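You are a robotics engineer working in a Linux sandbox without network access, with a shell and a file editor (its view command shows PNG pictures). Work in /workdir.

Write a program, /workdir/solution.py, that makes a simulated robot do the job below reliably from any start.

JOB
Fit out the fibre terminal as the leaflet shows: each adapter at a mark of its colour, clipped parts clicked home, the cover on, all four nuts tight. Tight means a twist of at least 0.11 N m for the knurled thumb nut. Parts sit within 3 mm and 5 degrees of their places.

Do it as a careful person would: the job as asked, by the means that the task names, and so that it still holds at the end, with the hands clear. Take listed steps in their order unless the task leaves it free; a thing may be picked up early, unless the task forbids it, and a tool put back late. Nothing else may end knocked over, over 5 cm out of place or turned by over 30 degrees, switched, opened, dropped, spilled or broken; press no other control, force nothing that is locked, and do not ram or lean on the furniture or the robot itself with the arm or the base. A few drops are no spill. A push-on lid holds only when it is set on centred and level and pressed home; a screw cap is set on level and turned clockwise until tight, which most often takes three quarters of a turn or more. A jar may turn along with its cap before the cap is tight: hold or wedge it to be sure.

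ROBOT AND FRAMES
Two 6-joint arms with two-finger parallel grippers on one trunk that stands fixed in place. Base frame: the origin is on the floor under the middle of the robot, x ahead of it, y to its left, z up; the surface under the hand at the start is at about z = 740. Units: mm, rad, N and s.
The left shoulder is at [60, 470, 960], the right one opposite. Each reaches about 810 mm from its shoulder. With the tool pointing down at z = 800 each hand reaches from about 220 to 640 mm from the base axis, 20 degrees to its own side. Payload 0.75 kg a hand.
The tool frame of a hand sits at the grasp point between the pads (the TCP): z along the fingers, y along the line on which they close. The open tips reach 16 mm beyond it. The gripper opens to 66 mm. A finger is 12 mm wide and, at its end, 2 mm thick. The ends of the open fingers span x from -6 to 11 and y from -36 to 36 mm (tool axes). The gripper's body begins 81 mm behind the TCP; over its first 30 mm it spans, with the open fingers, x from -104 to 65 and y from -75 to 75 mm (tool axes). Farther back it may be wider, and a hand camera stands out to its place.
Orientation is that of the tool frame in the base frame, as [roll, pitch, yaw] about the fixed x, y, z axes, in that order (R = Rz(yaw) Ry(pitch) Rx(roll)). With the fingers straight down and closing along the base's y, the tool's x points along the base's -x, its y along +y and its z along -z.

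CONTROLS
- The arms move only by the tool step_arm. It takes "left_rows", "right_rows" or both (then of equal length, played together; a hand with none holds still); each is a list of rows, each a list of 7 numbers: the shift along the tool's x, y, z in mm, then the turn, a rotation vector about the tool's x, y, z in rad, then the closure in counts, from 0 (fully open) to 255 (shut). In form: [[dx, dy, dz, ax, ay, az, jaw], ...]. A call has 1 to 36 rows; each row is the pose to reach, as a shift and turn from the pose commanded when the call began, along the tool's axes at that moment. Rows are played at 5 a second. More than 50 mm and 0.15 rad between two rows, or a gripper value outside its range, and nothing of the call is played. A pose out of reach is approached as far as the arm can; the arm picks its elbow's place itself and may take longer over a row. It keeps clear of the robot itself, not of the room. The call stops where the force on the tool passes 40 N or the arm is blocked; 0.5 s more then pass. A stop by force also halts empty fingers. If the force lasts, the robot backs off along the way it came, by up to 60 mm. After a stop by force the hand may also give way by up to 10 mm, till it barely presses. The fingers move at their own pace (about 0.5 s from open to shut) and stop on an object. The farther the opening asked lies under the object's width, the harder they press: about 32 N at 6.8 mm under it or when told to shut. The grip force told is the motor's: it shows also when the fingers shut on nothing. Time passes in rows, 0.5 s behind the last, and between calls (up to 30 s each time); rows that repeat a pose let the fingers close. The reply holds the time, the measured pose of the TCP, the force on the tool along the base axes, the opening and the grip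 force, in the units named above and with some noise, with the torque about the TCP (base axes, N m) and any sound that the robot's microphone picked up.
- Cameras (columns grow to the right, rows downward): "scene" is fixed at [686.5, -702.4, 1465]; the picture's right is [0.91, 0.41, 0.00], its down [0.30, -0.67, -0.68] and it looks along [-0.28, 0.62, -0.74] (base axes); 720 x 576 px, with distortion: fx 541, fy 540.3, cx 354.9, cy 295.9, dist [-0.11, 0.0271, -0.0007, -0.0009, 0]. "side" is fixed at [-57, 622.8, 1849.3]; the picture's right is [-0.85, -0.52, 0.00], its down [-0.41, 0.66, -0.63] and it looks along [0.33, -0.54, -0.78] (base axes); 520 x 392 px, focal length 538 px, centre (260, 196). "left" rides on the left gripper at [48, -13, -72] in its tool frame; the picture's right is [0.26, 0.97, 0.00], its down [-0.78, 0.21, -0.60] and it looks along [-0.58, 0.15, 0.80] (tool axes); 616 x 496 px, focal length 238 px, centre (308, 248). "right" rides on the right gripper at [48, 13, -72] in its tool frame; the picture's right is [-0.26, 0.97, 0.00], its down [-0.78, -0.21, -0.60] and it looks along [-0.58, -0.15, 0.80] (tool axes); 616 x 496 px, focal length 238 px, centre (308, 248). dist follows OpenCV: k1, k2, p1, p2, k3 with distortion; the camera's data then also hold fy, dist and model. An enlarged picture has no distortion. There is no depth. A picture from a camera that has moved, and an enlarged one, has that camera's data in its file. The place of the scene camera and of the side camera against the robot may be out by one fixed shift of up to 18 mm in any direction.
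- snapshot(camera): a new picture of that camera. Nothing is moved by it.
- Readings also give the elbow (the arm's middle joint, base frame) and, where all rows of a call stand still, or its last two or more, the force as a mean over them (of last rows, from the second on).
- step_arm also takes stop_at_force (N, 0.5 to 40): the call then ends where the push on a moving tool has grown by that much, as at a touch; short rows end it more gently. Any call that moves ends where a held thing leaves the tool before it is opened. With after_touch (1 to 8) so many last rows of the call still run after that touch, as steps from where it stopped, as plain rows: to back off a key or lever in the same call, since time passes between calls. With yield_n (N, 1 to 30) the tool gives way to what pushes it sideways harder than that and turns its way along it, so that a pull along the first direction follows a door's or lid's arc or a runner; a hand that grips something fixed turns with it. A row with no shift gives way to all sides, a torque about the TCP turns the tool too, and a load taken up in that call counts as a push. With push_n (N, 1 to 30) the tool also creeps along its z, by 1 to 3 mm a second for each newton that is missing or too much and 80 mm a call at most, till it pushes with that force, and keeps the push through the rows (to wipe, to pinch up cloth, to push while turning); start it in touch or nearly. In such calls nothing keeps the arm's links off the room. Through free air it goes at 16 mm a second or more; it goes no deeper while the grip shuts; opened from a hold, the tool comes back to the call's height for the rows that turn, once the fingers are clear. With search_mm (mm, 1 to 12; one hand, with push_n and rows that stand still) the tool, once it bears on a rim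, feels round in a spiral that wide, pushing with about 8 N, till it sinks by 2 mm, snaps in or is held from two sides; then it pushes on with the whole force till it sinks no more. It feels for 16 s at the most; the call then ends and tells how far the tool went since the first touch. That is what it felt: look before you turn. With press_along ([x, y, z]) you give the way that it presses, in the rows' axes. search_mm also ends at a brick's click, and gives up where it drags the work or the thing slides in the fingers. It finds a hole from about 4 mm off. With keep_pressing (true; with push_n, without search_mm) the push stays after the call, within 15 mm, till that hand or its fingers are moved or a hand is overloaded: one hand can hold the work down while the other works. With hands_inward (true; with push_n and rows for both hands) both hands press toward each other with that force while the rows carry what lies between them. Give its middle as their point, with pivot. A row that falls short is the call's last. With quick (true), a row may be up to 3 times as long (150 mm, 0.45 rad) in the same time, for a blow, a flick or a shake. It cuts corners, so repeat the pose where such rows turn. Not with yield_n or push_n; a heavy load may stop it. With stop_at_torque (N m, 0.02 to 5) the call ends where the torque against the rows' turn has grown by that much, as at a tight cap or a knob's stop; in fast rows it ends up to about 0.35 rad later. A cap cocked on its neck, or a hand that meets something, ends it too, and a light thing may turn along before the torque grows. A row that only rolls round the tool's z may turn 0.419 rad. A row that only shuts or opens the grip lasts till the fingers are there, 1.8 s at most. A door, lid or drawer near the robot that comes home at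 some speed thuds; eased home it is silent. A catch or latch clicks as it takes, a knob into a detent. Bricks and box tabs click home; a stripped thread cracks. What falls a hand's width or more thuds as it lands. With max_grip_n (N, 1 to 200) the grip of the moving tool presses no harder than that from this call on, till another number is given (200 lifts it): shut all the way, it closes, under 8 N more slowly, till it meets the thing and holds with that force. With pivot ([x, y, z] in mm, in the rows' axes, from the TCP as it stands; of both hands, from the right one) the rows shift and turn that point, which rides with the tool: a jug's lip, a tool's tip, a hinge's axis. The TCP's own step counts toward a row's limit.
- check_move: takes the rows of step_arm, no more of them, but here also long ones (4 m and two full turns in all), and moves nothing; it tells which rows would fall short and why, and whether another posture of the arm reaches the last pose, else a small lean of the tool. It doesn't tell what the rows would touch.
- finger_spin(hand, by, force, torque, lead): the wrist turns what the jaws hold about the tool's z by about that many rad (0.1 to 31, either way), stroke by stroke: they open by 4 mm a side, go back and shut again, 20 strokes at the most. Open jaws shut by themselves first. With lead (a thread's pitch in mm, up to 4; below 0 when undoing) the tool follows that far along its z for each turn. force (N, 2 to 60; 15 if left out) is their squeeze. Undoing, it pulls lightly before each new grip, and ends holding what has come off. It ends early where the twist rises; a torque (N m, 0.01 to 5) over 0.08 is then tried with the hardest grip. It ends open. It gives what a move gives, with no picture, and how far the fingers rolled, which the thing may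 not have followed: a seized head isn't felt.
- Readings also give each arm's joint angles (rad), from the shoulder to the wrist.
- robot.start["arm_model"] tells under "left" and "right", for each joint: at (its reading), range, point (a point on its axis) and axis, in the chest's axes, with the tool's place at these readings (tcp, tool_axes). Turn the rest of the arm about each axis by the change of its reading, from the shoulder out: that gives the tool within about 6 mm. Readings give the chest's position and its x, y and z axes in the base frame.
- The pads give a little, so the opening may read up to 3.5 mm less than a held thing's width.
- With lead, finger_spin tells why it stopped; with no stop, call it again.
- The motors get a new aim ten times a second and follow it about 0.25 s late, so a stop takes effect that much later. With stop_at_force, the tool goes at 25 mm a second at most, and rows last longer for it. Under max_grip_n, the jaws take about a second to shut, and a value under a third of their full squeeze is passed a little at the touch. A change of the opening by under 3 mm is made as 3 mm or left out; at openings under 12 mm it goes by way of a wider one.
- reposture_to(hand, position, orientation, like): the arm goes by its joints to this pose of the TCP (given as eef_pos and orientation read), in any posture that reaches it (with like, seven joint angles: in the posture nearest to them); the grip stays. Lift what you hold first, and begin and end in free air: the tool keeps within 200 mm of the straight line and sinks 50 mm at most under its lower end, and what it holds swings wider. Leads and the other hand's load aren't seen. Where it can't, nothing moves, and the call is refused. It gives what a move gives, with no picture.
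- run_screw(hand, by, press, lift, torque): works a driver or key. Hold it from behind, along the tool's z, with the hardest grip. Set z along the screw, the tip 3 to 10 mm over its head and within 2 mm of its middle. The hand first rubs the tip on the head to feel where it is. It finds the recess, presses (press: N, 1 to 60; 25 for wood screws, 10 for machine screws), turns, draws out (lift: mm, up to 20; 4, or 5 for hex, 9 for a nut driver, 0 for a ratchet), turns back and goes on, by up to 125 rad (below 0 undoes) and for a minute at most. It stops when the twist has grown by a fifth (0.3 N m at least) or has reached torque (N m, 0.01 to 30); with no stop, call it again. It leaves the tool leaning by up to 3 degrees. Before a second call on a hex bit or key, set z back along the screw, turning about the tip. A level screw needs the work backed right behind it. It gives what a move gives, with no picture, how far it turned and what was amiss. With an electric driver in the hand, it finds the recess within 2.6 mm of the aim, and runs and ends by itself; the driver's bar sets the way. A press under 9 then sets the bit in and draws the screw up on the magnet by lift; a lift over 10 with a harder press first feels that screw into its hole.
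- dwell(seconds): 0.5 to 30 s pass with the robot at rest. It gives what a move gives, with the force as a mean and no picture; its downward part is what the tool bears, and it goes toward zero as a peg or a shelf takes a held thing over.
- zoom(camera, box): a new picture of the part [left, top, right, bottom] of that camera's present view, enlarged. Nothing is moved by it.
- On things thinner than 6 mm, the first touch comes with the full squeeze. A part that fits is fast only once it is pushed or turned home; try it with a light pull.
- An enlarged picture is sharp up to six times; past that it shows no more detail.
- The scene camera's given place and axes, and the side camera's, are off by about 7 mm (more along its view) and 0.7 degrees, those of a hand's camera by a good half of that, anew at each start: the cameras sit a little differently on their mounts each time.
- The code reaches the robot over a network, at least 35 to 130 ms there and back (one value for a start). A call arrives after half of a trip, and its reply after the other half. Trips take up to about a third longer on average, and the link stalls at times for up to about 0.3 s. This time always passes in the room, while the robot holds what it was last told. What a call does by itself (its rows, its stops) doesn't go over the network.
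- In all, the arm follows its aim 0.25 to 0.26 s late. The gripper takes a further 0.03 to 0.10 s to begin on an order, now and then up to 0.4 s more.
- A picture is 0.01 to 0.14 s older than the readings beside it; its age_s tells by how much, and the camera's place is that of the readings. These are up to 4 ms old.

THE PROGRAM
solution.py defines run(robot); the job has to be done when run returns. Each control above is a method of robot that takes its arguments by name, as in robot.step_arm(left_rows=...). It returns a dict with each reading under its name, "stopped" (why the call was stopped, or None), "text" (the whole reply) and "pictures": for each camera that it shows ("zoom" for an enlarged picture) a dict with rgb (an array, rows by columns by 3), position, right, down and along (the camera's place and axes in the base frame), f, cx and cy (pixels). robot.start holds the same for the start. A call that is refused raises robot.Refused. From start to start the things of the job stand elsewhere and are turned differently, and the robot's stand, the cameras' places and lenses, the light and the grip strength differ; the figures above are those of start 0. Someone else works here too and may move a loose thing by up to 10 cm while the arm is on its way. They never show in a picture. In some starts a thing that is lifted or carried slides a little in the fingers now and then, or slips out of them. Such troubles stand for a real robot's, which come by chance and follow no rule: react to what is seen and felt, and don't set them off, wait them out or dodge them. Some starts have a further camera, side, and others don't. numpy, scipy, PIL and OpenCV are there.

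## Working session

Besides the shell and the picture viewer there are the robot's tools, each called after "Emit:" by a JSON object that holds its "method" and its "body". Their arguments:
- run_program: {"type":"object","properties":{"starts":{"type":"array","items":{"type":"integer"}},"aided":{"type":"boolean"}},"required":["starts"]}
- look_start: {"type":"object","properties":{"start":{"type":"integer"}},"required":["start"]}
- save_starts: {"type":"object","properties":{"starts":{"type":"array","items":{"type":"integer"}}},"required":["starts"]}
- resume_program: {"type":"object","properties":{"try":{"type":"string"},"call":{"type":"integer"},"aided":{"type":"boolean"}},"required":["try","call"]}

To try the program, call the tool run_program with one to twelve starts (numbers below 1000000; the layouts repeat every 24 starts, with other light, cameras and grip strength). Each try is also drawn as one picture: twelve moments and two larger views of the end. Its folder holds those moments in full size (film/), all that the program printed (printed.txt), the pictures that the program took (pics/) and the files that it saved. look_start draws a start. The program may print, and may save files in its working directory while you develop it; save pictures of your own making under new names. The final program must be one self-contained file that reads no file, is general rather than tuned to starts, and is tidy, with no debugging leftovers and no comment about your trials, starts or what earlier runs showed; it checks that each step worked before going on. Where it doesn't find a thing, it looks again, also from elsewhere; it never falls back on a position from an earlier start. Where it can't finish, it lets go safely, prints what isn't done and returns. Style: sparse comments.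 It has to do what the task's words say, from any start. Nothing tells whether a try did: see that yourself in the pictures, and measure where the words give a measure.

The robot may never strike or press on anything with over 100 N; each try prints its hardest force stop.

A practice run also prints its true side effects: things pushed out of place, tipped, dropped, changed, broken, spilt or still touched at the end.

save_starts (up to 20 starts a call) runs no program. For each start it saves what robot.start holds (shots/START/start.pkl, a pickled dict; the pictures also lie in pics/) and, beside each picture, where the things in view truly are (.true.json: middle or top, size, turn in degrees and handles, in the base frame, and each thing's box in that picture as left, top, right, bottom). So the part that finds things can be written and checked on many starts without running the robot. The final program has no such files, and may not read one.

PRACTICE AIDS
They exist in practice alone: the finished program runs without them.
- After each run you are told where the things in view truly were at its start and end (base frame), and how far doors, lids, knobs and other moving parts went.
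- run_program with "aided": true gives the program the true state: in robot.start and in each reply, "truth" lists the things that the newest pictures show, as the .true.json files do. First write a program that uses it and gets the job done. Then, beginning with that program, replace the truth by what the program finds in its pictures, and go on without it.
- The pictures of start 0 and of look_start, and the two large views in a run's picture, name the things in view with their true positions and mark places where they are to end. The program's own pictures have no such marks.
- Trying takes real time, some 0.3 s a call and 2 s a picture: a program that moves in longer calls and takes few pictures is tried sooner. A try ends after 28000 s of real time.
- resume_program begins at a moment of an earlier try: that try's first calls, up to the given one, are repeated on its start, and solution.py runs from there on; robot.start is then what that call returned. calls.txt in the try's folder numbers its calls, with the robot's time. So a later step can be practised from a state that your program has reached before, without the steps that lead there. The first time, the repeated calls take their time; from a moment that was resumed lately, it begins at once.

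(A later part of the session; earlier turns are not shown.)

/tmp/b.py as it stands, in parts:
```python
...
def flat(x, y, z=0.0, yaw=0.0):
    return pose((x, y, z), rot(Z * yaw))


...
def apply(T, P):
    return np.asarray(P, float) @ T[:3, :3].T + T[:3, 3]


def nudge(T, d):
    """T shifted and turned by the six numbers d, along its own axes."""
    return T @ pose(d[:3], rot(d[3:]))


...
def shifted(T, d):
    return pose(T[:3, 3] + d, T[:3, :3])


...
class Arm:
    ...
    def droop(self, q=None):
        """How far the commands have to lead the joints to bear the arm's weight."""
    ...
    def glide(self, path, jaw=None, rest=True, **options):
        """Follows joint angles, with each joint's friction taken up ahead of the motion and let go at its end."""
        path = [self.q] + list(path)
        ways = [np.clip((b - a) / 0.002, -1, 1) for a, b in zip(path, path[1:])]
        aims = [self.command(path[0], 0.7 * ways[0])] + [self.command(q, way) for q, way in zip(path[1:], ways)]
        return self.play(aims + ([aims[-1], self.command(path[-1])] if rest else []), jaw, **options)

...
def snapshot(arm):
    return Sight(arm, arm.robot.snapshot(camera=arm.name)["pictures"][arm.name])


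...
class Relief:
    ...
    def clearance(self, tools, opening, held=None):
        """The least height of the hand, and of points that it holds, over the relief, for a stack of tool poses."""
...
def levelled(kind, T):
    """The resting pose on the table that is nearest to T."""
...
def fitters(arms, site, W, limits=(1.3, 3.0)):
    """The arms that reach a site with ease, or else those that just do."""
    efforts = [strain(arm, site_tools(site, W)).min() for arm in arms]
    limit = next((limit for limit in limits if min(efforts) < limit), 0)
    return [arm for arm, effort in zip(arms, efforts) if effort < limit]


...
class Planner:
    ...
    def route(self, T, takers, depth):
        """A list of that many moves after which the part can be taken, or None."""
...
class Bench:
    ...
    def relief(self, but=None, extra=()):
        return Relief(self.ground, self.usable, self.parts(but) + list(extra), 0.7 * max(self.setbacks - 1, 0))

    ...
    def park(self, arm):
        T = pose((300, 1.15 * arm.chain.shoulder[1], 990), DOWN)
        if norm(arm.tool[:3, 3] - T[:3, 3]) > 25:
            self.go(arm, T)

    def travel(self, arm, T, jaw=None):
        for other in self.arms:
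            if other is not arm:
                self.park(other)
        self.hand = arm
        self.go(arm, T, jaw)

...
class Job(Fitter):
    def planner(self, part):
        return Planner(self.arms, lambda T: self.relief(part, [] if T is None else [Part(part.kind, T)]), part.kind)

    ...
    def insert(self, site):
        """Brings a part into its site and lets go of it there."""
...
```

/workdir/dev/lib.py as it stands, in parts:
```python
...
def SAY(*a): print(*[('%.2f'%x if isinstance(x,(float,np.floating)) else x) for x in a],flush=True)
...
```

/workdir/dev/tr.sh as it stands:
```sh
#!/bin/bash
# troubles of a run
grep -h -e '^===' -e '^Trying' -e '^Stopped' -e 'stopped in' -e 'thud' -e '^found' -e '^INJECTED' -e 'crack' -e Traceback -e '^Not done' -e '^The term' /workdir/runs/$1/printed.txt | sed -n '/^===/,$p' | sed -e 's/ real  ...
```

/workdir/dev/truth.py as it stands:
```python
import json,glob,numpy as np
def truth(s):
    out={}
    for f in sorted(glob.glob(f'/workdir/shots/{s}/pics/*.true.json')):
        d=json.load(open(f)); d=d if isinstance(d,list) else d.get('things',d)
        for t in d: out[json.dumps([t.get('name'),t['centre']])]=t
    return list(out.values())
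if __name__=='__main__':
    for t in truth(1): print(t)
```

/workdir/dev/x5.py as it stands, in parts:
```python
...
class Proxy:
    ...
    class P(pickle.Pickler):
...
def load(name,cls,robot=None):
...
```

View /workdir/runs/042_start30/film.png

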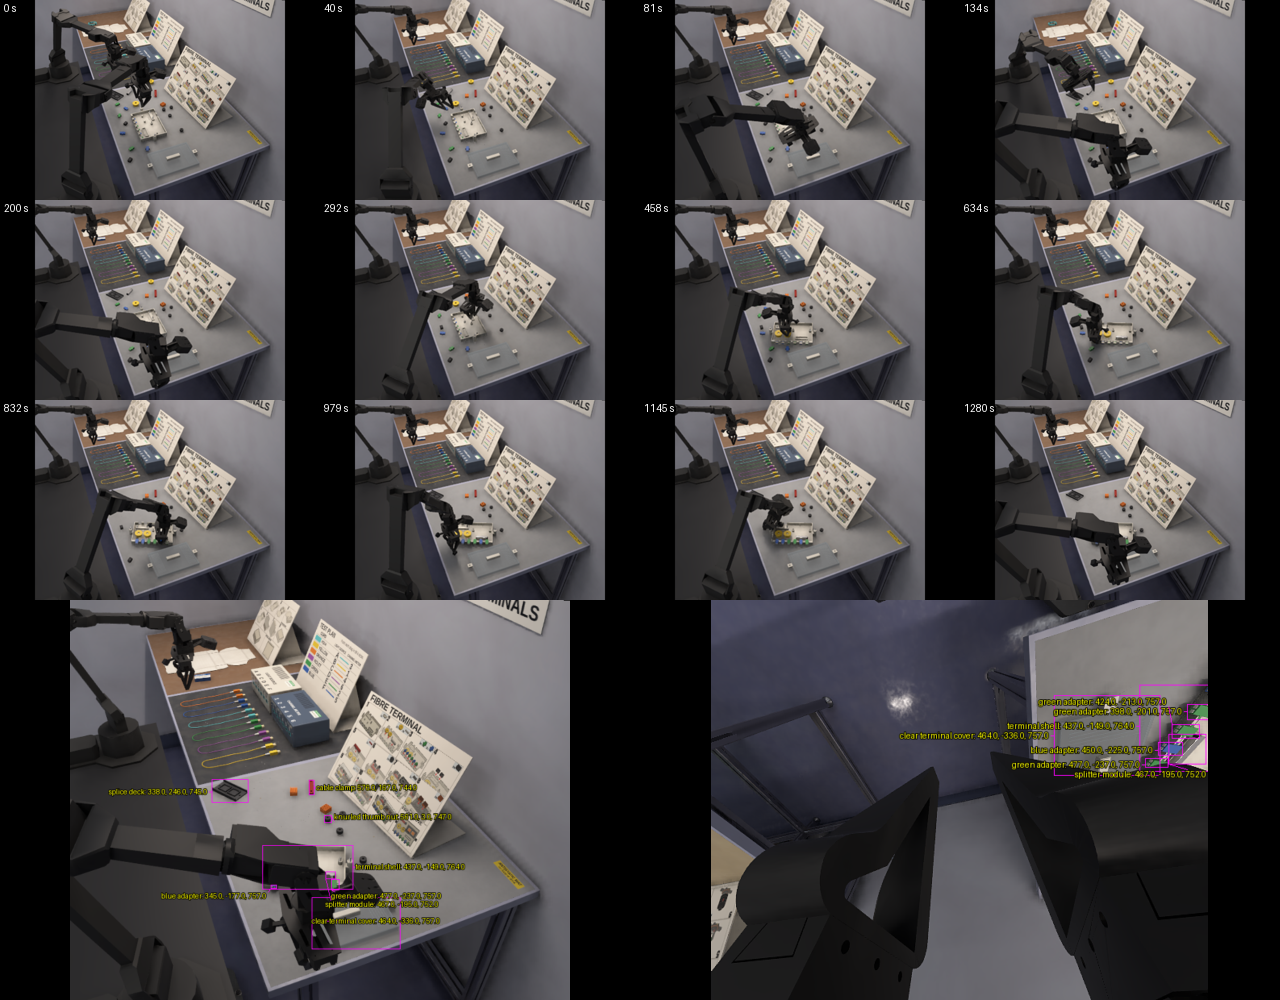

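View /workdir/runs/042_start30/film/10_1145s.png

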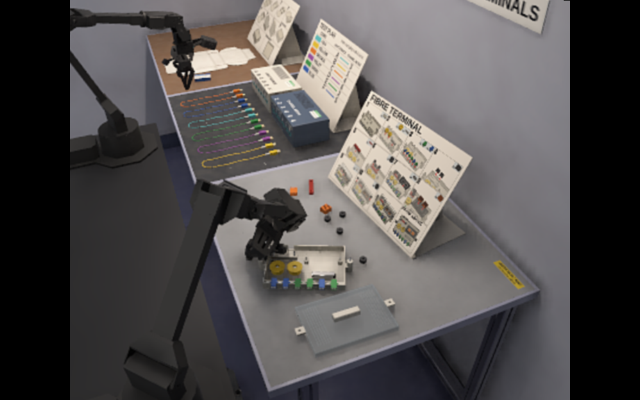

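```bash
cd /workdir; cat > dev/t58.py <<'E'
from x5 import *
b=load('/workdir/runs/042_start30/s10.pkl',Job)
p=[p for p in b.loose if p.kind is grommet][0]
print(p.T, b.W)
for n in (61,62,64):
    d=pickle.load(open('/workdir/runs/042_start30/dbg/%03d.pkl'%n,'rb'))
    tool=nudge(d['tool'],(7,0,45,0,0,0))
    print(n,d['opening'],'\n',d['world'],'\n',tool, b.arms[0].chain.ik(tool))
    print('stud in tool',apply(inv(tool),apply(b.W,[(-111,0,47),(-111,0,35),(-100,68,22),(-100,30,22)])))
    print('grommet in tool',inv(tool)@d['world'])
E
cd dev; python3 t58.py; sed -n 470,497p ../runs/042_start30/calls.txt | tr '\n' ';'
```

```text
[[  0.58   0.81   0.   346.47]
 [  0.81  -0.58   0.   -28.65]
 [  0.    -0.    -1.   755.  ]
 [  0.     0.     0.     1.  ]] [[   0.91    0.41   -0.    441.72]
 [  -0.41    0.91    0.01 -148.45]
 [   0.01   -0.      1.    739.57]
 [   0.      0.      0.      1.  ]]
61 30.1 
 [[  0.6   -0.     0.8  317.72]
 [  0.8    0.    -0.6  -47.76]
 [ -0.     1.     0.   745.01]
 [  0.     0.     0.     1.  ]] 
 [[ -0.68   0.61  -0.4  324.76]
 [  0.52   0.79   0.31 -55.69]
 [  0.51   0.    -0.86 763.41]
 [  0.     0.     0.     1.  ]] [0.8  0.81 1.43 0.62 1.06 1.1 ]
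stud in tool [[-23.91 -27.9  -40.08]
 [-30.06 -27.92 -29.78]
 [-32.5   40.77 -15.97]
 [-40.     3.79 -20.51]]
grommet in tool [[ 0.01  0.51 -0.86 -0.35]
 [ 1.    0.    0.01  1.99]
 [ 0.01 -0.86 -0.51 21.14]
 [ 0.    0.    0.    1.  ]]
62 37.2 
 [[  0.61  -0.01   0.79 317.46]
 [  0.79   0.    -0.61 -48.2 ]
 [  0.     1.     0.01 744.97]
 [  0.     0.     0.     1.  ]] 
 [[  0.62  -0.61  -0.49 325.26]
 [ -0.47  -0.8    0.38 -51.97]
 [ -0.62  -0.    -0.78 764.  ]
 [  0.     0.     0.     1.  ]] [ 0.75  0.86  1.39  0.74  1.14 -2.15]
stud in tool [[ 19.62  31.21 -43.81]
 [ 27.18  31.28 -34.49]
 [ 31.92 -37.37 -21.1 ]
 [ 38.5   -0.36 -26.71]]
grommet in tool [[ 0.   -0.63  0.78  5.24]
 [-1.   -0.    0.    1.81]
 [ 0.   -0.78 -0.63 20.15]
 [ 0.    0.    0.    1.  ]]
64 66.0 
 [[  0.6   -0.     0.8  318.02]
 [  0.8    0.    -0.6  -48.37]
 [  0.     1.     0.   746.39]
 [  0.     0.     0.     1.  ]] 
 [[  0.87  -0.5   -0.   313.83]
 [ -0.5   -0.87  -0.   -47.34]
 [  0.     0.    -1.   917.85]
 [  0.     0.     0.     1.  ]] [ 1.03  0.53  1.29 -0.    1.33 -1.59]
stud in tool [[ 50.4   34.39 132.18]
 [ 50.47  34.38 144.18]
 [ 54.66 -34.39 157.09]
 [ 58.48   3.42 157.1 ]]
grommet in tool [[  0.13  -0.     0.99   3.98]
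 [ -0.99   0.     0.13  -1.76]
 [ -0.    -1.    -0.   171.46]
 [  0.     0.     0.     1.  ]]
470 1029.1 s step_arm;471 1030.5 s step_arm;472 1035.0 s step_arm;473 1037.3 s step_arm;474 1039.1 s step_arm;475 1040.6 s step_arm;476 1042.0 s step_arm;477 1043.5 s step_arm;478 1047.2 s step_arm;479 1049.2 s step_arm;480 1049.3 s zoom;481 1051.6 s step_arm;482 1053.6 s step_arm;483 1055.4 s step_arm;484 1056.8 s step_arm;485 1058.3 s step_arm;486 1059.7 s step_arm;487 1061.1 s step_arm;488 1067.0 s step_arm;489 1069.4 s step_arm;490 1069.5 s zoom;491 1071.7 s step_arm;492 1073.8 s step_arm;493 1075.6 s step_arm;494 1077.0 s step_arm;495 1078.4 s step_arm;496 1079.9 s step_arm;497 1081.9 s step_arm;
```

View /workdir/runs/042_start36/film/10_1137s.png

```text
The path /workdir/runs/042_start36/film/10_1137s.png does not exist. Please provide a valid path.
```

```bash
cd /workdir; ls runs/042_start36/film; sed -n 516,530p runs/042_start36/calls.txt | tr '\n' ';'; ls runs/042_start36/pics | tail -60 | grep png | tr '\n' ' '
```

```text
00_0s.png
01_47s.png
02_89s.png
03_143s.png
04_215s.png
05_301s.png
06_420s.png
07_585s.png
08_802s.png
09_939s.png
10_1103s.png
11_1271s.png
516 1080.8 s step_arm;517 1082.4 s step_arm;518 1083.8 s step_arm;519 1085.2 s step_arm;520 1090.4 s step_arm;521 1091.2 s reposture_to;522 1092.7 s step_arm;523 1096.2 s step_arm;524 1096.3 s snapshot;525 1103.3 s step_arm;526 1104.1 s reposture_to;527 1105.5 s step_arm;528 1109.1 s step_arm;529 1109.2 s snapshot;530 1116.0 s step_arm;508_zoom.png 522_zoom.png 524_zoom.png 537_zoom.png 544_right.png 545_zoom.png 561_right.png 564_zoom.png 577_right.png 583_right.png 588_right.png 590_zoom.png 591_zoom.png 592_zoom.png 594_zoom.png 596_zoom.png 601_right.png 607_right.png 612_right.png 614_zoom.png 615_zoom.png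 616_zoom.png 618_zoom.png 619_zoom.png 621_zoom.png 626_right.png 631_right.png 637_right.png 642_right.png 647_right.png 
```

```bash
cd /workdir; python3 - <<'E'
import cv2
im=cv2.imread('runs/042_start36/film/10_1103s.png'); cv2.imwrite('/tmp/m.png',cv2.resize(im,None,fx=2,fy=2,interpolation=cv2.INTER_CUBIC))
E
```

```text
(no output)
```

View /tmp/m.png

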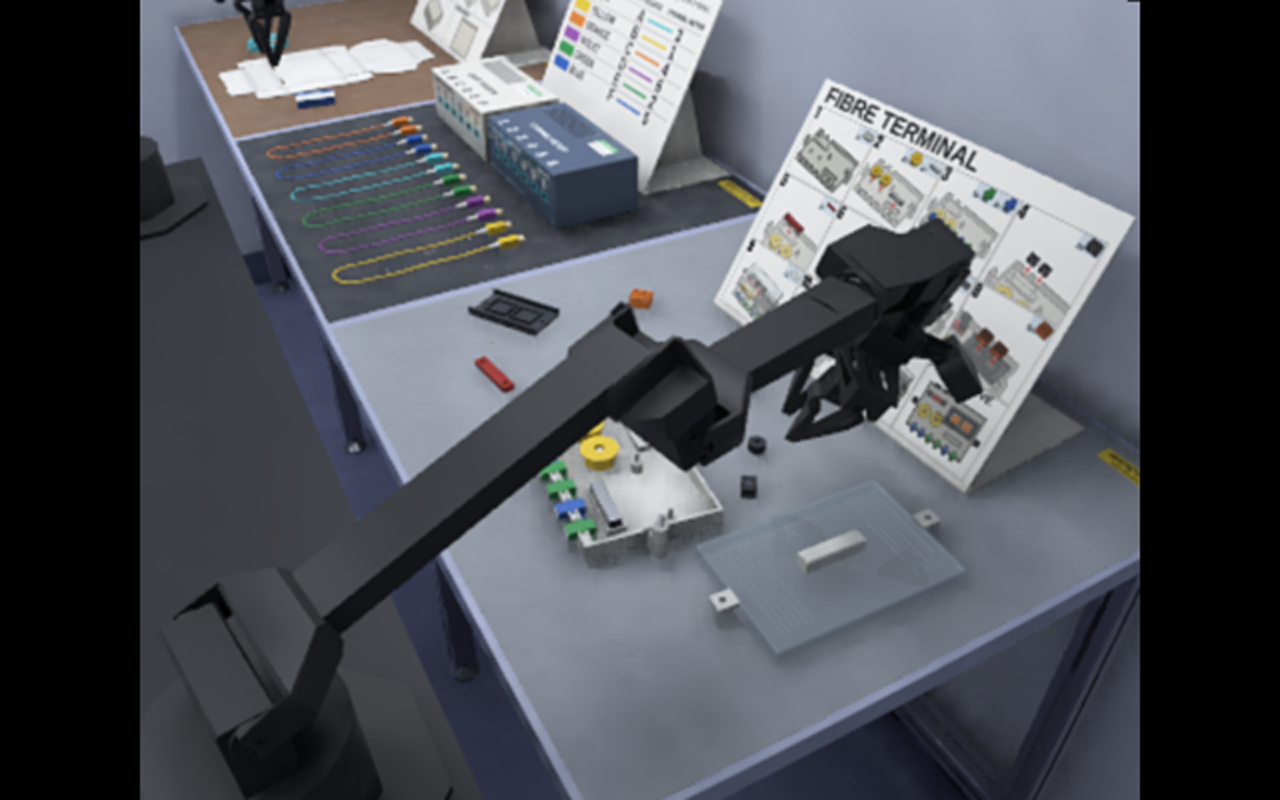

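```bash
cd /workdir; cat > dev/t59.py <<'E'
from x5 import *
b=load('/workdir/runs/042_start36/s10.pkl',Job)
p=[p for p in b.loose if p.kind is grommet][0]
takers=fitters(b.arms,b.sites[10],b.W)
r=b.planner(p).route(p.T,takers,2)
p.T=levelled(grommet,r[0].T)
r=b.planner(p).route(p.T,takers,1)
g=r[0].grip; arm=r[0].arm
print(g.tools, arm.chain.ik(g.tools))
L=flat(711.11,-195.43,TABLE,rad(3.51))@LEAFLET_SLOPE
look = nudge(g.tools, (-7, 0, -45, 0, 0, 0))
for h in (0,20,40,60,80):
    T=shifted(look,Z*h); P=apply(inv(L),apply(T,BODY)); k=P[:,2].argmin(); print(h,P[k],BODY[k],b.relief().clearance(T[None],30), arm.chain.ik(T))
print(arm.mount)
E
cd dev; python3 t59.py
```

```text
[[  -0.73    0.54   -0.42  543.81]
 [   0.47    0.84    0.27 -296.97]
 [   0.5     0.     -0.87  756.12]
 [   0.      0.      0.      1.  ]] [0.21 1.14 0.77 0.36 1.62 0.72]
0 [  47.57 -158.75   57.08] [-104.   32.  -81.] [36.67] [0.17 1.24 0.44 0.36 1.84 0.77]
20 [  64.89 -158.75   67.08] [-104.   32.  -81.] [56.67] [0.17 1.22 0.43 0.36 1.88 0.78]
40 [  82.21 -158.75   77.08] [-104.   32.  -81.] [76.67] [0.17 1.2  0.4  0.37 1.92 0.8 ]
60 [  99.53 -158.75   87.08] [-104.   32.  -81.] [96.67] [0.17 1.21 0.32 0.38 1.99 0.83]
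80 [ 116.85 -158.75   97.08] [-104.   32.  -81.] [116.67] [0.17 1.24 0.2  0.4  2.08 0.87]
[[ -0.26  -0.77  -0.58  46.78]
 [  0.97  -0.21  -0.16  11.68]
 [  0.    -0.6    0.8  -71.37]
 [  0.     0.     0.     1.  ]]
```

```bash
cd /workdir; cat > solution.py <<'E'
import sys; sys.path.insert(0,'/workdir/dev')
from x8 import *
def run(robot):
  try:
    b=load('/workdir/runs/042_start36/s10.pkl',Job,robot)
    for a in b.arms: a.aim_known=False
    arm=b.arms[0]; b.park(b.arms[1]); b.park(arm)
    for q1 in (0.85,):
      for q2 in (1.0,0.8,0.62,0.55,0.5,0.44,0.38,0.44,0.5,0.55,0.62,0.8):
        for q0 in (0.17,0.4):
            q=np.array([q0,q1-(q2-0.44)/2,q2,0.36,1.84,0.77]); a=arm.q; n=int(np.abs(q-a).max()/0.1)+1
            ok=arm.glide([a+(q-a)*(k+1)/n for k in range(n)],rest=False)
            SAY(q2,ok,arm.q,arm.tool[:3,3],arm.force,norm(arm.force))
    p=[p for p in b.loose if p.kind is grommet][0]
    takers=fitters(b.arms,b.sites[10],b.W)
    r=b.planner(p).route(p.T,takers,2); p.T=levelled(grommet,r[0].T)
    g=b.planner(p).route(p.T,takers,1)[0].grip
    look = nudge(g.tools, (-7, 0, -45, 0, 0, 0))
    b.park(arm)
    play=arm.play
    def spy(aims,jaw=None,**o):
        for x in aims: 
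            q=x+arm.offset-arm.droop(); T=arm.chain.fk(q); SAY('   ',q,T[:3,3],b.relief().clearance(T[None],30))
        return play(aims,jaw,**o)
    arm.play=spy
    try: b.travel(arm,look,jaw=30)
    except Trouble as e: SAY(e)
    SAY(arm.q,arm.tool[:3,3],arm.force,arm.text)
    robot.snapshot(camera='scene')
  except Exception: traceback.print_exc(file=sys.stdout)
  print('\n'*1500)
E
```

```text
(no output)
```

Emit:
{"method": "run_program", "body": {"starts": [36]}}

```text
start 36: the program ran to its end; ended at 59 s after 31 calls; force stops 1, the hardest at 40 N; side effects: none; picture: runs/043_start36/film.png
truly, at the start (base frame, mm): terminal shell middle [456.0, -166.0, 764.0], turned -91.0 degrees; cable clamp middle [393.0, 12.0, 744.0], turned 97.0 degrees; splice deck middle [464.0, 124.0, 745.0], turned 121.0 degrees; clear terminal cover middle [545.0, -408.0, 757.0], turned -2.0 degrees; blue adapter middle [289.0, -88.0, 745.0], turned -72.0 degrees; blue adapter middle [273.0, -194.0, 745.0], turned -93.0 degrees; green adapter middle [348.0, -105.0, 745.0], turned 72.0 degrees; green adapter middle [385.0, -332.0, 745.0], turned 37.0 degrees; blue adapter middle [304.0, -248.0, 745.0], turned 139.0 degrees; green adapter middle [289.0, -141.0, 745.0], turned 9.0 degrees; cable grommet middle [583.0, -295.0, 746.0], turned 135.0 degrees; cable grommet middle [379.0, -428.0, 746.0], turned -147.0 degrees; fibre spool middle [373.0, 176.0, 748.0], turned 153.0 degrees; fibre spool middle [303.0, 119.0, 748.0], turned -174.0 degrees; splitter module middle [482.0, 4.0, 746.0], turned -67.0 degrees; knurled thumb nut middle [632.0, -146.0, 747.0], turned -92.0 degrees
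truly, at the end (base frame, mm): terminal shell middle [456.0, -166.0, 764.0], turned -91.0 degrees; cable clamp middle [393.0, 12.0, 744.0], turned 97.0 degrees; splice deck middle [464.0, 124.0, 745.0], turned 121.0 degrees; clear terminal cover middle [545.0, -408.0, 757.0], turned -2.0 degrees; blue adapter middle [289.0, -88.0, 745.0], turned -72.0 degrees; blue adapter middle [273.0, -194.0, 745.0], turned -93.0 degrees; green adapter middle [348.0, -105.0, 745.0], turned 72.0 degrees; green adapter middle [385.0, -332.0, 745.0], turned 37.0 degrees; blue adapter middle [304.0, -248.0, 745.0], turned 139.0 degrees; green adapter middle [289.0, -141.0, 745.0], turned 9.0 degrees; cable grommet middle [583.0, -295.0, 746.0], turned 135.0 degrees; cable grommet middle [379.0, -428.0, 746.0], turned -147.0 degrees; fibre spool middle [373.0, 176.0, 748.0], turned 153.0 degrees; fibre spool middle [303.0, 119.0, 748.0], turned -174.0 degrees; splitter module middle [482.0, 4.0, 746.0], turned -67.0 degrees; knurled thumb nut middle [632.0, -146.0, 747.0], turned -92.0 degrees
3.45  834.87] [1.6 0.5 1.9] time_s: 58.8
left_eef_pos: [294.5, 544.9, 989.8]
left_orientation: [3.122, -0.028, -3.127]
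left_contact_force: [0.5, -0.1, 0.6]
left_torque: [-0.02, 0.0, 0.03]
left_opening: 66.1
left_gripper_force: 0.1
left_joint angles: [-0.288, -0.328, 0.0, 2.147, -0.028, 1.346, -0.267]
left_elbow: [21.0, 458.8, 1263.0]
right_eef_pos: [574.2, -303.0, 832.2]
right_orientation: [3.139, -0.461, 2.546]
right_contact_force: [1.6, 0.5, 1.9]
right_torque: [0.02, 0.11, -0.07]
right_opening: 30.4
right_gripper_force: 0.0
right_joint angles: [0.195, 1.166, 0.0, 0.447, 0.337, 1.848, 0.831]
right_elbow: [353.0, -412.0, 1023.9]
right joints allow a turn about the tool's z of: [2.094, -3.84]
chest position: [0.0, -0.1, 960.0]
chest axes: [[1.0, 0.0, 0.0], [0.0, 1.0, 0.0], [0.0, 0.0, 1.0]]
stops so far: 1, the hardest at 40 N
stopped in row 22 (right hand): the force on the tool passed its limit at 40 N (the readings are from after the stop); the commanded pose is now the measured one
```

```bash
cd /workdir; grep -v '^$' runs/043_start36/printed.txt | cut -c1-170 | head -80
```

```text
1.00 True [0.17 0.57 1.01 0.37 1.84 0.77] [ 498.7  -323.31 1000.11] [-13.4  -2.9  -3.7] 14.20
1.00 True [0.4  0.57 1.   0.37 1.84 0.77] [ 456.71 -227.6  1000.13] [3.9 1.1 1.6] 4.36
0.80 True [0.17 0.66 0.82 0.36 1.84 0.77] [ 536.23 -320.07 1004.39] [-15.8  -3.1  -4.1] 16.62
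0.80 True [0.41 0.67 0.8  0.37 1.83 0.77] [ 488.79 -208.94 1003.09] [3.9 1.9 3.2] 5.39
0.62 True [0.17 0.75 0.66 0.36 1.82 0.76] [ 565.25 -314.07 1002.59] [-18.5  -3.5  -5.2] 19.53
0.62 True [0.41 0.76 0.63 0.37 1.83 0.77] [ 514.74 -197.16 1005.61] [-15.1  -7.9  -4.7] 17.68
0.55 True [0.17 0.8  0.54 0.36 1.85 0.77] [ 578.13 -314.14 1005.91] [-17.2  -3.9  -5. ] 18.33
0.55 True [0.4  0.8  0.53 0.37 1.85 0.78] [ 527.76 -194.8  1008.89] [20.6  9.3  5.2] 23.19
0.50 True [0.16 0.81 0.51 0.37 1.84 0.76] [ 584.19 -314.79 1008.08] [-12.3  -2.3  -3.4] 12.97
0.50 True [0.4  0.83 0.52 0.37 1.83 0.76] [ 534.05 -194.38  999.94] [11.7  4.5  2.4] 12.76
0.44 True [0.16 0.87 0.41 0.36 1.86 0.77] [ 593.74 -314.2  1005.78] [-15.8  -3.2  -4.2] 16.66
0.44 True [0.41 0.82 0.47 0.37 1.83 0.77] [ 536.24 -188.36 1014.26] [20.4  9.1  4.2] 22.73
0.38 True [0.16 0.87 0.4  0.37 1.84 0.77] [ 599.49 -312.54 1008.07] [-15.   -3.3  -4.9] 16.12
0.38 True [0.41 0.86 0.45 0.36 1.8  0.76] [ 546.19 -184.19 1001.47] [11.5  5.6  2.2] 12.98
0.44 True [0.16 0.81 0.46 0.36 1.83 0.77] [ 590.35 -312.   1023.27] [-13.5  -3.5  -5. ] 14.82
0.44 True [0.41 0.85 0.45 0.36 1.83 0.77] [ 538.73 -186.18 1006.07] [-16.2  -7.   -5.3] 18.43
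0.50 True [0.17 0.81 0.49 0.37 1.85 0.77] [ 583.37 -313.16 1019.22] [-17.7  -3.6  -4.9] 18.72
0.50 True [0.41 0.83 0.53 0.37 1.83 0.77] [ 532.51 -191.63  993.82] [12.8  6.5  2.8] 14.63
0.55 True [0.17 0.82 0.49 0.37 1.87 0.78] [ 579.79 -310.91 1010.36] [10.8  2.   2.6] 11.29
0.55 True [0.41 0.79 0.56 0.36 1.83 0.77] [ 525.08 -192.51 1005.66] [ 4.2  3.3 -1. ] 5.43
0.62 True [0.16 0.76 0.63 0.36 1.84 0.77] [ 567.07 -316.04 1004.79] [13.7  2.5  2.3] 14.11
0.62 True [0.41 0.78 0.58 0.37 1.86 0.77] [ 517.63 -197.5  1010.15] [-17.3  -7.2  -6.3] 19.77
0.80 True [0.17 0.68 0.78 0.37 1.84 0.77] [ 541.18 -320.   1001.97] [19.8  3.2  3.6] 20.38
0.80 True [0.4  0.67 0.79 0.37 1.84 0.77] [ 490.71 -212.11 1004.29] [17.4  8.4  3.2] 19.58
    [-0.28 -0.32  2.13  0.    1.33 -0.28] [ 303.23 -539.83  990.64] [234.32]
    [-0.27 -0.27  2.09  0.01  1.34 -0.25] [ 316.06 -537.28  993.41] [236.86]
    [-0.25 -0.22  2.03  0.02  1.36 -0.21] [ 331.05 -534.26  995.96] [239.16]
    [-0.23 -0.16  1.96  0.04  1.38 -0.17] [ 348.6  -530.14  997.97] [240.9]
    [-0.21 -0.09  1.88  0.06  1.41 -0.12] [ 368.42 -524.66  998.97] [241.63]
    [-0.19 -0.01  1.8   0.07  1.44 -0.07] [ 390.09 -517.59  998.49] [240.89]
    [-0.16  0.07  1.7   0.1   1.47 -0.01] [ 413.06 -508.73  996.11] [238.26]
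    [-0.14  0.16  1.61  0.12  1.5   0.05] [ 436.64 -497.97  991.47] [221.23]
    [-0.11  0.25  1.5   0.14  1.53  0.12] [ 460.05 -485.28  984.35] [211.91]
    [-0.08  0.35  1.39  0.16  1.57  0.18] [ 482.5  -470.79  974.68] [199.9]
    [-0.05  0.45  1.29  0.19  1.6   0.25] [ 503.23 -454.75  962.58] [186.37]
    [-0.02  0.55  1.18  0.21  1.64  0.32] [ 521.57 -437.54  948.32] [160.87]
    [0.01 0.65 1.07 0.23 1.67 0.39] [ 537.04 -419.64  932.34] [156.46]
    [0.04 0.74 0.97 0.26 1.7  0.45] [ 549.36 -401.58  915.18] [124.19]
    [0.06 0.83 0.87 0.28 1.74 0.52] [ 558.49 -383.91  897.46] [121.84]
    [0.09 0.91 0.77 0.3  1.77 0.57] [ 564.6  -367.14  879.79] [104.94]
    [0.11 0.99 0.69 0.32 1.79 0.63] [ 568.04 -351.68  862.76] [88.33]
    [0.13 1.06 0.61 0.34 1.82 0.68] [ 569.32 -337.86  846.9 ] [72.89]
    [0.15 1.12 0.54 0.35 1.84 0.72] [ 568.98 -325.87  832.62] [68.86]
    [0.17 1.18 0.49 0.36 1.86 0.75] [ 567.6  -315.83  820.24] [65.01]
    [0.18 1.22 0.44 0.37 1.87 0.78] [ 565.73 -307.73  809.95] [55.05]
    [0.17 1.2  0.44 0.37 1.87 0.78] [ 568.32 -310.51  817.01] [61.88]
    [0.17 1.24 0.44 0.37 1.84 0.76] [ 568.17 -310.92  794.49] [39.43]
    [0.17 1.24 0.44 0.37 1.84 0.76] [ 568.17 -310.92  794.49] [39.43]
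    [0.17 1.22 0.44 0.37 1.84 0.77] [ 570.29 -310.14  803.63] [48.36]
  [538 step_arm] ['stopped in row 22 (right hand): the force on the tool passed its limit at 40 N (the readings are from after the stop); the commanded pose is now the me
the arm was stopped on its way
[0.17 1.17 0.45 0.36 1.88 0.77] [ 570.51 -313.45  834.87] [1.6 0.5 1.9] time_s: 58.8
left_eef_pos: [294.5, 544.9, 989.8]
left_orientation: [3.122, -0.028, -3.127]
left_contact_force: [0.5, -0.1, 0.6]
left_torque: [-0.02, 0.0, 0.03]
left_opening: 66.1
left_gripper_force: 0.1
left_joint angles: [-0.288, -0.328, 0.0, 2.147, -0.028, 1.346, -0.267]
left_elbow: [21.0, 458.8, 1263.0]
right_eef_pos: [574.2, -303.0, 832.2]
right_orientation: [3.139, -0.461, 2.546]
right_contact_force: [1.6, 0.5, 1.9]
right_torque: [0.02, 0.11, -0.07]
right_opening: 30.4
right_gripper_force: 0.0
right_joint angles: [0.195, 1.166, 0.0, 0.447, 0.337, 1.848, 0.831]
right_elbow: [353.0, -412.0, 1023.9]
right joints allow a turn about the tool's z of: [2.094, -3.84]
chest position: [0.0, -0.1, 960.0]
chest axes: [[1.0, 0.0, 0.0], [0.0, 1.0, 0.0], [0.0, 0.0, 1.0]]
stops so far: 1, the hardest at 40 N
stopped in row 22 (right hand): the force on the tool passed its limit at 40 N (the readings are from after the stop); the commanded pose is now the measured one
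```

```bash
cd /workdir; dev/tr.sh 042_start38 1500 | tail -8; grep -v '^$' runs/042_start38/printed.txt | grep -n '^found nut\|^leaflet\|^W\|^shell goal' | head -12; grep -v '^$' runs/042_start38/printed.txt | awk '/=== site 19/,0' | grep -v '  dry\|  down' | cut -c1-150 | head -70
```

```text
; #0 spool c97 t256; #1 spool c133 t330; 
#2 splitter c168 t404 | 3 ! the splitter does not click, so it is upside down | found blue adapter 0.89 [ 259.07 -238.1   745.  ] [-0. -0.  1.]
#3 blue adapter c403 t888; #4 blue adapter c436 t944; #5 green adapter c458 t982; #6 green adapter c477 t1013; #7 blue adapter c517 t1085; #8 green adapter c552 t1161; #9 grommet c581 t1216; #10 grommet c658 t1368; #11 clamp c704 t1457; 
#12 nut c738 t1528 | ! the nut is not on its stud | ! the nut is not where it should be
#13 nut c1019 t2093; #14 deck c1169 t2321; #15 holder c1203 t2397; #16 holder c1240 t2474; #17 cover c1283 t2561; #18 nut c1304 t2595; 
#19 nut c1417 t2775 | found nut 0.69 [ 388.74 -266.57  749.13] [-0.  1. -0.] | ! the nut cannot be taken as it lies | found nut 0.94 [353.5  -30.02 749.13] [-0.  1.  0.] | ! the nut is not where it should be | found nut 0.85 [350.75 -48.26 801.04] [-0.19  0.   -0.98] | ! the nut is not where it should be | found nut 0.95 [353.97 -30.15 749.13] [-0.  1. -0.] | ! the nut is not where it should be | found nut 0.86 [353.64 -30.58 746.88] [-0.  0.  1.] | ! the nut is not where it should be | found nut 1.00 [353.91 -28.26 746.88] [ 0. -0. -1.] | ! the nut is not where it should be | found nut 0.99 [353.82 -27.6  746.88] [-0.  0. -1.] | ! the nut is not where it should be | found nut 1.00 [353.63 -27.99 746.88] [-0. -0. -1.] | ! the nut is not where it should be | ! no nut is to be seen | found nut 0.67 [ 437.05 -499.62  749.13] [ 0.  1. -0.] | ! the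 nut is not where it should be | found nut 0.66 [ 553.79 -544.19  749.13] [ 0.  1. -0.] | ! the nut is not where it should be | found nut 0.63 [ 386.41 -507.18  749.13] [-0.  1.  0.] | ! the nut is not where it should be | Stopped: the nut is not where it should be | Not done: nut

21:W [ 374.47 -144.54  738.88] -87.41 misses [1.9, 1.9, 1.2, 2.1, 35.4, 2.7, 1.5, 2.6, 2.7, 2.0, 3.2, 2.6, 2.8, 1.0, 1.6, 1.7, 2.3, 1.5, 3.3, 3.0, 3.5, 1.6, 1.4]
24:leaflet [ 639.36 -113.04] 4.30 0.66
25:found nut 0.99 [ 492.89 -110.77  746.88] [-0. -0.  1.]
26:found nut 0.98 [586.22 -65.32 746.88] [-0.  0.  1.]
28:found nut 0.97 [536.56 -69.2  746.88] [-0.  0.  1.]
30:found nut 0.96 [482.01 -65.31 746.88] [-0.  0.  1.]
966:found nut 0.69 [ 388.74 -266.57  749.13] [-0.  1. -0.]
1022:found nut 0.94 [353.5  -30.02 749.13] [-0.  1.  0.]
1032:found nut 0.85 [350.75 -48.26 801.04] [-0.19  0.   -0.98]
1053:found nut 0.95 [353.97 -30.15 749.13] [-0.  1. -0.]
1081:found nut 0.86 [353.64 -30.58 746.88] [-0.  0.  1.]
1100:found nut 1.00 [353.91 -28.26 746.88] [ 0. -0. -1.]
=== site 19 nut call 1417 t 2775.60 real 2775.98 cpu 252.90 rss 301
  second look nut 0.60 0.61 [ 393.03 -267.37  749.13]
  tumbled nut 0.64 [ 348.36 -209.7   840.02] [0.08 1.   0.01] True 0.22 50.47 0.00
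  tumbled nut 0.67 [ 348.77 -214.72  832.95] [-0.13  0.99  0.01] True 0.19 43.49 0.00
  tumbled nut 0.73 [ 370.71 -248.9   797.84] [0.22 0.97 0.04] True 0.15 8.82 0.00
  tumbled nut 0.70 [ 381.72 -263.68  833.48] [-0.96  0.28 -0.05] True 0.53 42.49 0.00
  second look nut 0.69 0.69 [ 388.69 -266.65  749.13]
  tumbled nut 0.68 [ 391.33 -266.11  763.6 ] [-0.    1.   -0.02] True 0.56 -25.05 0.17
  tumbled nut 0.71 [ 391.77 -265.66  787.82] [-0.08  1.   -0.02] True 0.56 -0.81 0.00
  tumbled nut 0.71 [ 391.61 -265.53  792.64] [ 0.02  1.   -0.02] True 0.53 3.99 0.00
  tumbled nut 0.55 [ 391.58 -254.98  741.1 ] [ 0.11  0.98 -0.15] True 0.47 -48.46 0.67
  tumbled nut 0.00 [ 356.81 -260.5   724.64] [-0.47  0.82  0.31] True 0.33 -65.98 0.94
  tumbled nut 0.42 [ 392.92 -259.45  749.45] [-0.32 -0.06 -0.95] True 0.40 -39.51 0.50
  second look nut 0.83 0.60 [ 404.99 -265.96  749.13]
  tumbled nut 0.50 [ 346.19 -270.72  796.27] [ 0.2  -0.8  -0.56] True 0.20 8.27 0.00
  tumbled nut 0.00 [ 303.14 -116.55  708.87] [ 0.31 -0.17 -0.93] True 0.00 -81.99 1.00
  tumbled nut 0.00 [ 340.43 -272.78  748.93] [ 0.21  0.98 -0.  ] False 0.18 0.00 0.00
  tumbled nut 0.83 [398.55 -79.36 794.45] [0.   0.94 0.34] True 0.00 3.67 0.00
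  tumbled nut 0.65 [ 392.54 -281.82  748.86] [0.24 0.97 0.  ] False 0.02 0.00 0.00
  tumbled nut 0.55 [ 346.76 -184.79  811.96] [ 0.19  0.98 -0.05] True 0.00 7.53 0.00
  tumbled nut 0.96 [ 278.74 -137.93  742.53] [-0.13  0.98 -0.15] True 0.00 -26.90 0.22
  tumbled nut 0.74 [397.7  -76.09 792.6 ] [-0.03  0.96  0.27] True 0.00 2.08 0.00
  tumbled nut 0.68 [367.18 -84.93 813.59] [-0.89  0.34 -0.29] True 0.00 23.16 0.00
  second look nut 0.52 0.44 [ 401.75 -268.43  749.13]
  second look nut 0.47 0.69 [ 623.57 -501.72  749.13]
  second look nut 0.50 0.34 [446.39 274.47 749.13]
  second look nut 0.59 0.59 [449.85 274.18 749.13]
  second look nut 0.52 0.37 [557.5  487.38 749.13]
found nut 0.69 [ 388.74 -266.57  749.13] [-0.  1. -0.]
pick nut right miss [ 0.11 -1.09  0.51] z 0.32 change [0.35 0.   0.29]
shove [ 19.8 -19.8   0. ] [ 1.34 -0.86 -5.27] [0.2 0.  5.8]
shoved [ 16.24 -22.06 -10.11] [-7.9 -1.6  3.3]
Trying again: the nut cannot be taken as it lies
  at call 1537
  second look nut 0.45 0.51 [ 388.42 -265.95  749.13]
  tumbled nut 0.00 [ 388.09 -265.53  748.85] [-0.24  0.97  0.  ] False 0.75 -39.54 0.56
  tumbled nut 0.59 [ 400.81 -264.62  749.  ] [-0.17  0.99  0.  ] False 0.51 -37.83 0.44
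  tumbled nut 0.00 [ 349.78 -268.81  749.13] [0.01 1.   0.  ] False 0.34 -40.27 0.50
  tumbled nut 0.00 [ 403.04 -264.16  748.93] [0.21 0.98 0.  ] False 0.49 -39.25 0.50
  tumbled nut 0.53 [ 428.27 -262.36  749.08] [-0.1   0.99  0.  ] False 0.11 -38.81 0.39
  tumbled nut 0.00 [ 426.68 -261.91  749.13] [0.01 1.   0.  ] False 0.12 -38.81 0.50
  tumbled nut 0.45 [ 431.41 -249.3   755.4 ] [ 0.05  0.99 -0.13] True 0.11 -33.35 0.61
  tumbled nut 0.42 [ 399.7  -262.43  764.83] [-0.28  0.93  0.24] True 0.17 -21.24 0.33
  tumbled nut 0.00 [ 397.16 -253.71  730.54] [0.01 0.95 0.3 ] True 0.24 -59.63 0.83
  tumbled nut 0.57 [ 393.4  -272.41  792.05] [-0.37  0.89  0.25] True 0.22 42.16 0.00
  second look nut 0.50 0.45 [ 399.85 -264.96  749.13]
  tumbled nut 0.63 [ 318.46 -272.33  767.93] [0.03 1.   0.02] True 0.28 -21.79 0.22
  tumbled nut 0.31 [ 341.34 -186.58  814.29] [ 0.28  0.95 -0.14] True 0.04 23.94 0.00
  tumbled nut 0.59 [ 300.21 -181.64  831.63] [0.56 0.83 0.08] True 0.00 40.77 0.00
  tumbled nut 0.55 [ 377.41 -165.06  794.62] [-0.22  0.97 -0.04] True 0.87 -3.53 0.00
  tumbled nut 0.72 [ 397.46 -162.51  774.25] [-0.04  0.99  0.1 ] True 0.62 -15.17 0.33
  tumbled nut 0.61 [ 376.71 -165.85  812.7 ] [-0.94 -0.34  0.1 ] True 0.80 13.06 0.00
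  tumbled nut 0.98 [ 279.04 -137.31  744.84] [-0.05  0.99 -0.15] True 0.00 -25.16 0.22
  tumbled nut 0.83 [367.16 -86.15 819.47] [-0.   -0.96  0.27] True 0.00 28.37 0.00
  tumbled nut 0.78 [388.62 -84.55 820.31] [0.35 0.9  0.27] True 0.00 30.26 0.00
  second look nut 0.49 0.40 [ 400.36 -267.41  749.13]
  second look nut 0.55 0.48 [ 511.37 -508.79  749.13]
  second look nut 0.49 0.40 [ 632.96 -501.42  749.13]
  second look nut 0.64 0.58 [449.79 274.38 749.13]
  second look nut 0.51 0.37 [558.52 486.31 749.13]
  second look nut 0.53 0.51 [ 393.77 -265.26  749.13]
  tumbled nut 0.89 [ 282.24 -161.82  746.08] [-0.03  0.99 -0.14] True 0.00 -24.37 0.17
  tumbled nut 0.67 [ 347.96 -201.8   745.76] [-0.32  0.95  0.06] True 0.17 -52.56 1.00
  tumbled nut 0.67 [ 391.47 -265.85  762.42] [-0.33  0.94  0.01] True 0.65 -25.30 0.22
  tumbled nut 0.72 [ 383.35 -266.89  811.32] [-0.24  0.97  0.01] True 0.52 23.58 0.00
  tumbled nut 0.00 [ 386.1  -265.59  738.  ] [0.06 1.   0.03] True 0.49 -50.41 0.67
  tumbled nut 0.64 [ 392.67 -250.93  816.54] [-0.06  1.   -0.05] True 0.00 27.70 0.00
  tumbled nut 0.73 [ 388.08 -265.84  749.12] [-0.05  1.    0.  ] False 0.47 -39.54 0.44
  tumbled nut 0.64 [ 391.25 -268.11  767.08] [0.23 0.92 0.31] True 0.52 -18.73 0.06
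  tumbled nut 0.38 [ 312.98 -265.77  747.83] [0.13 0.93 0.36] True 0.17 -39.16 0.50
```

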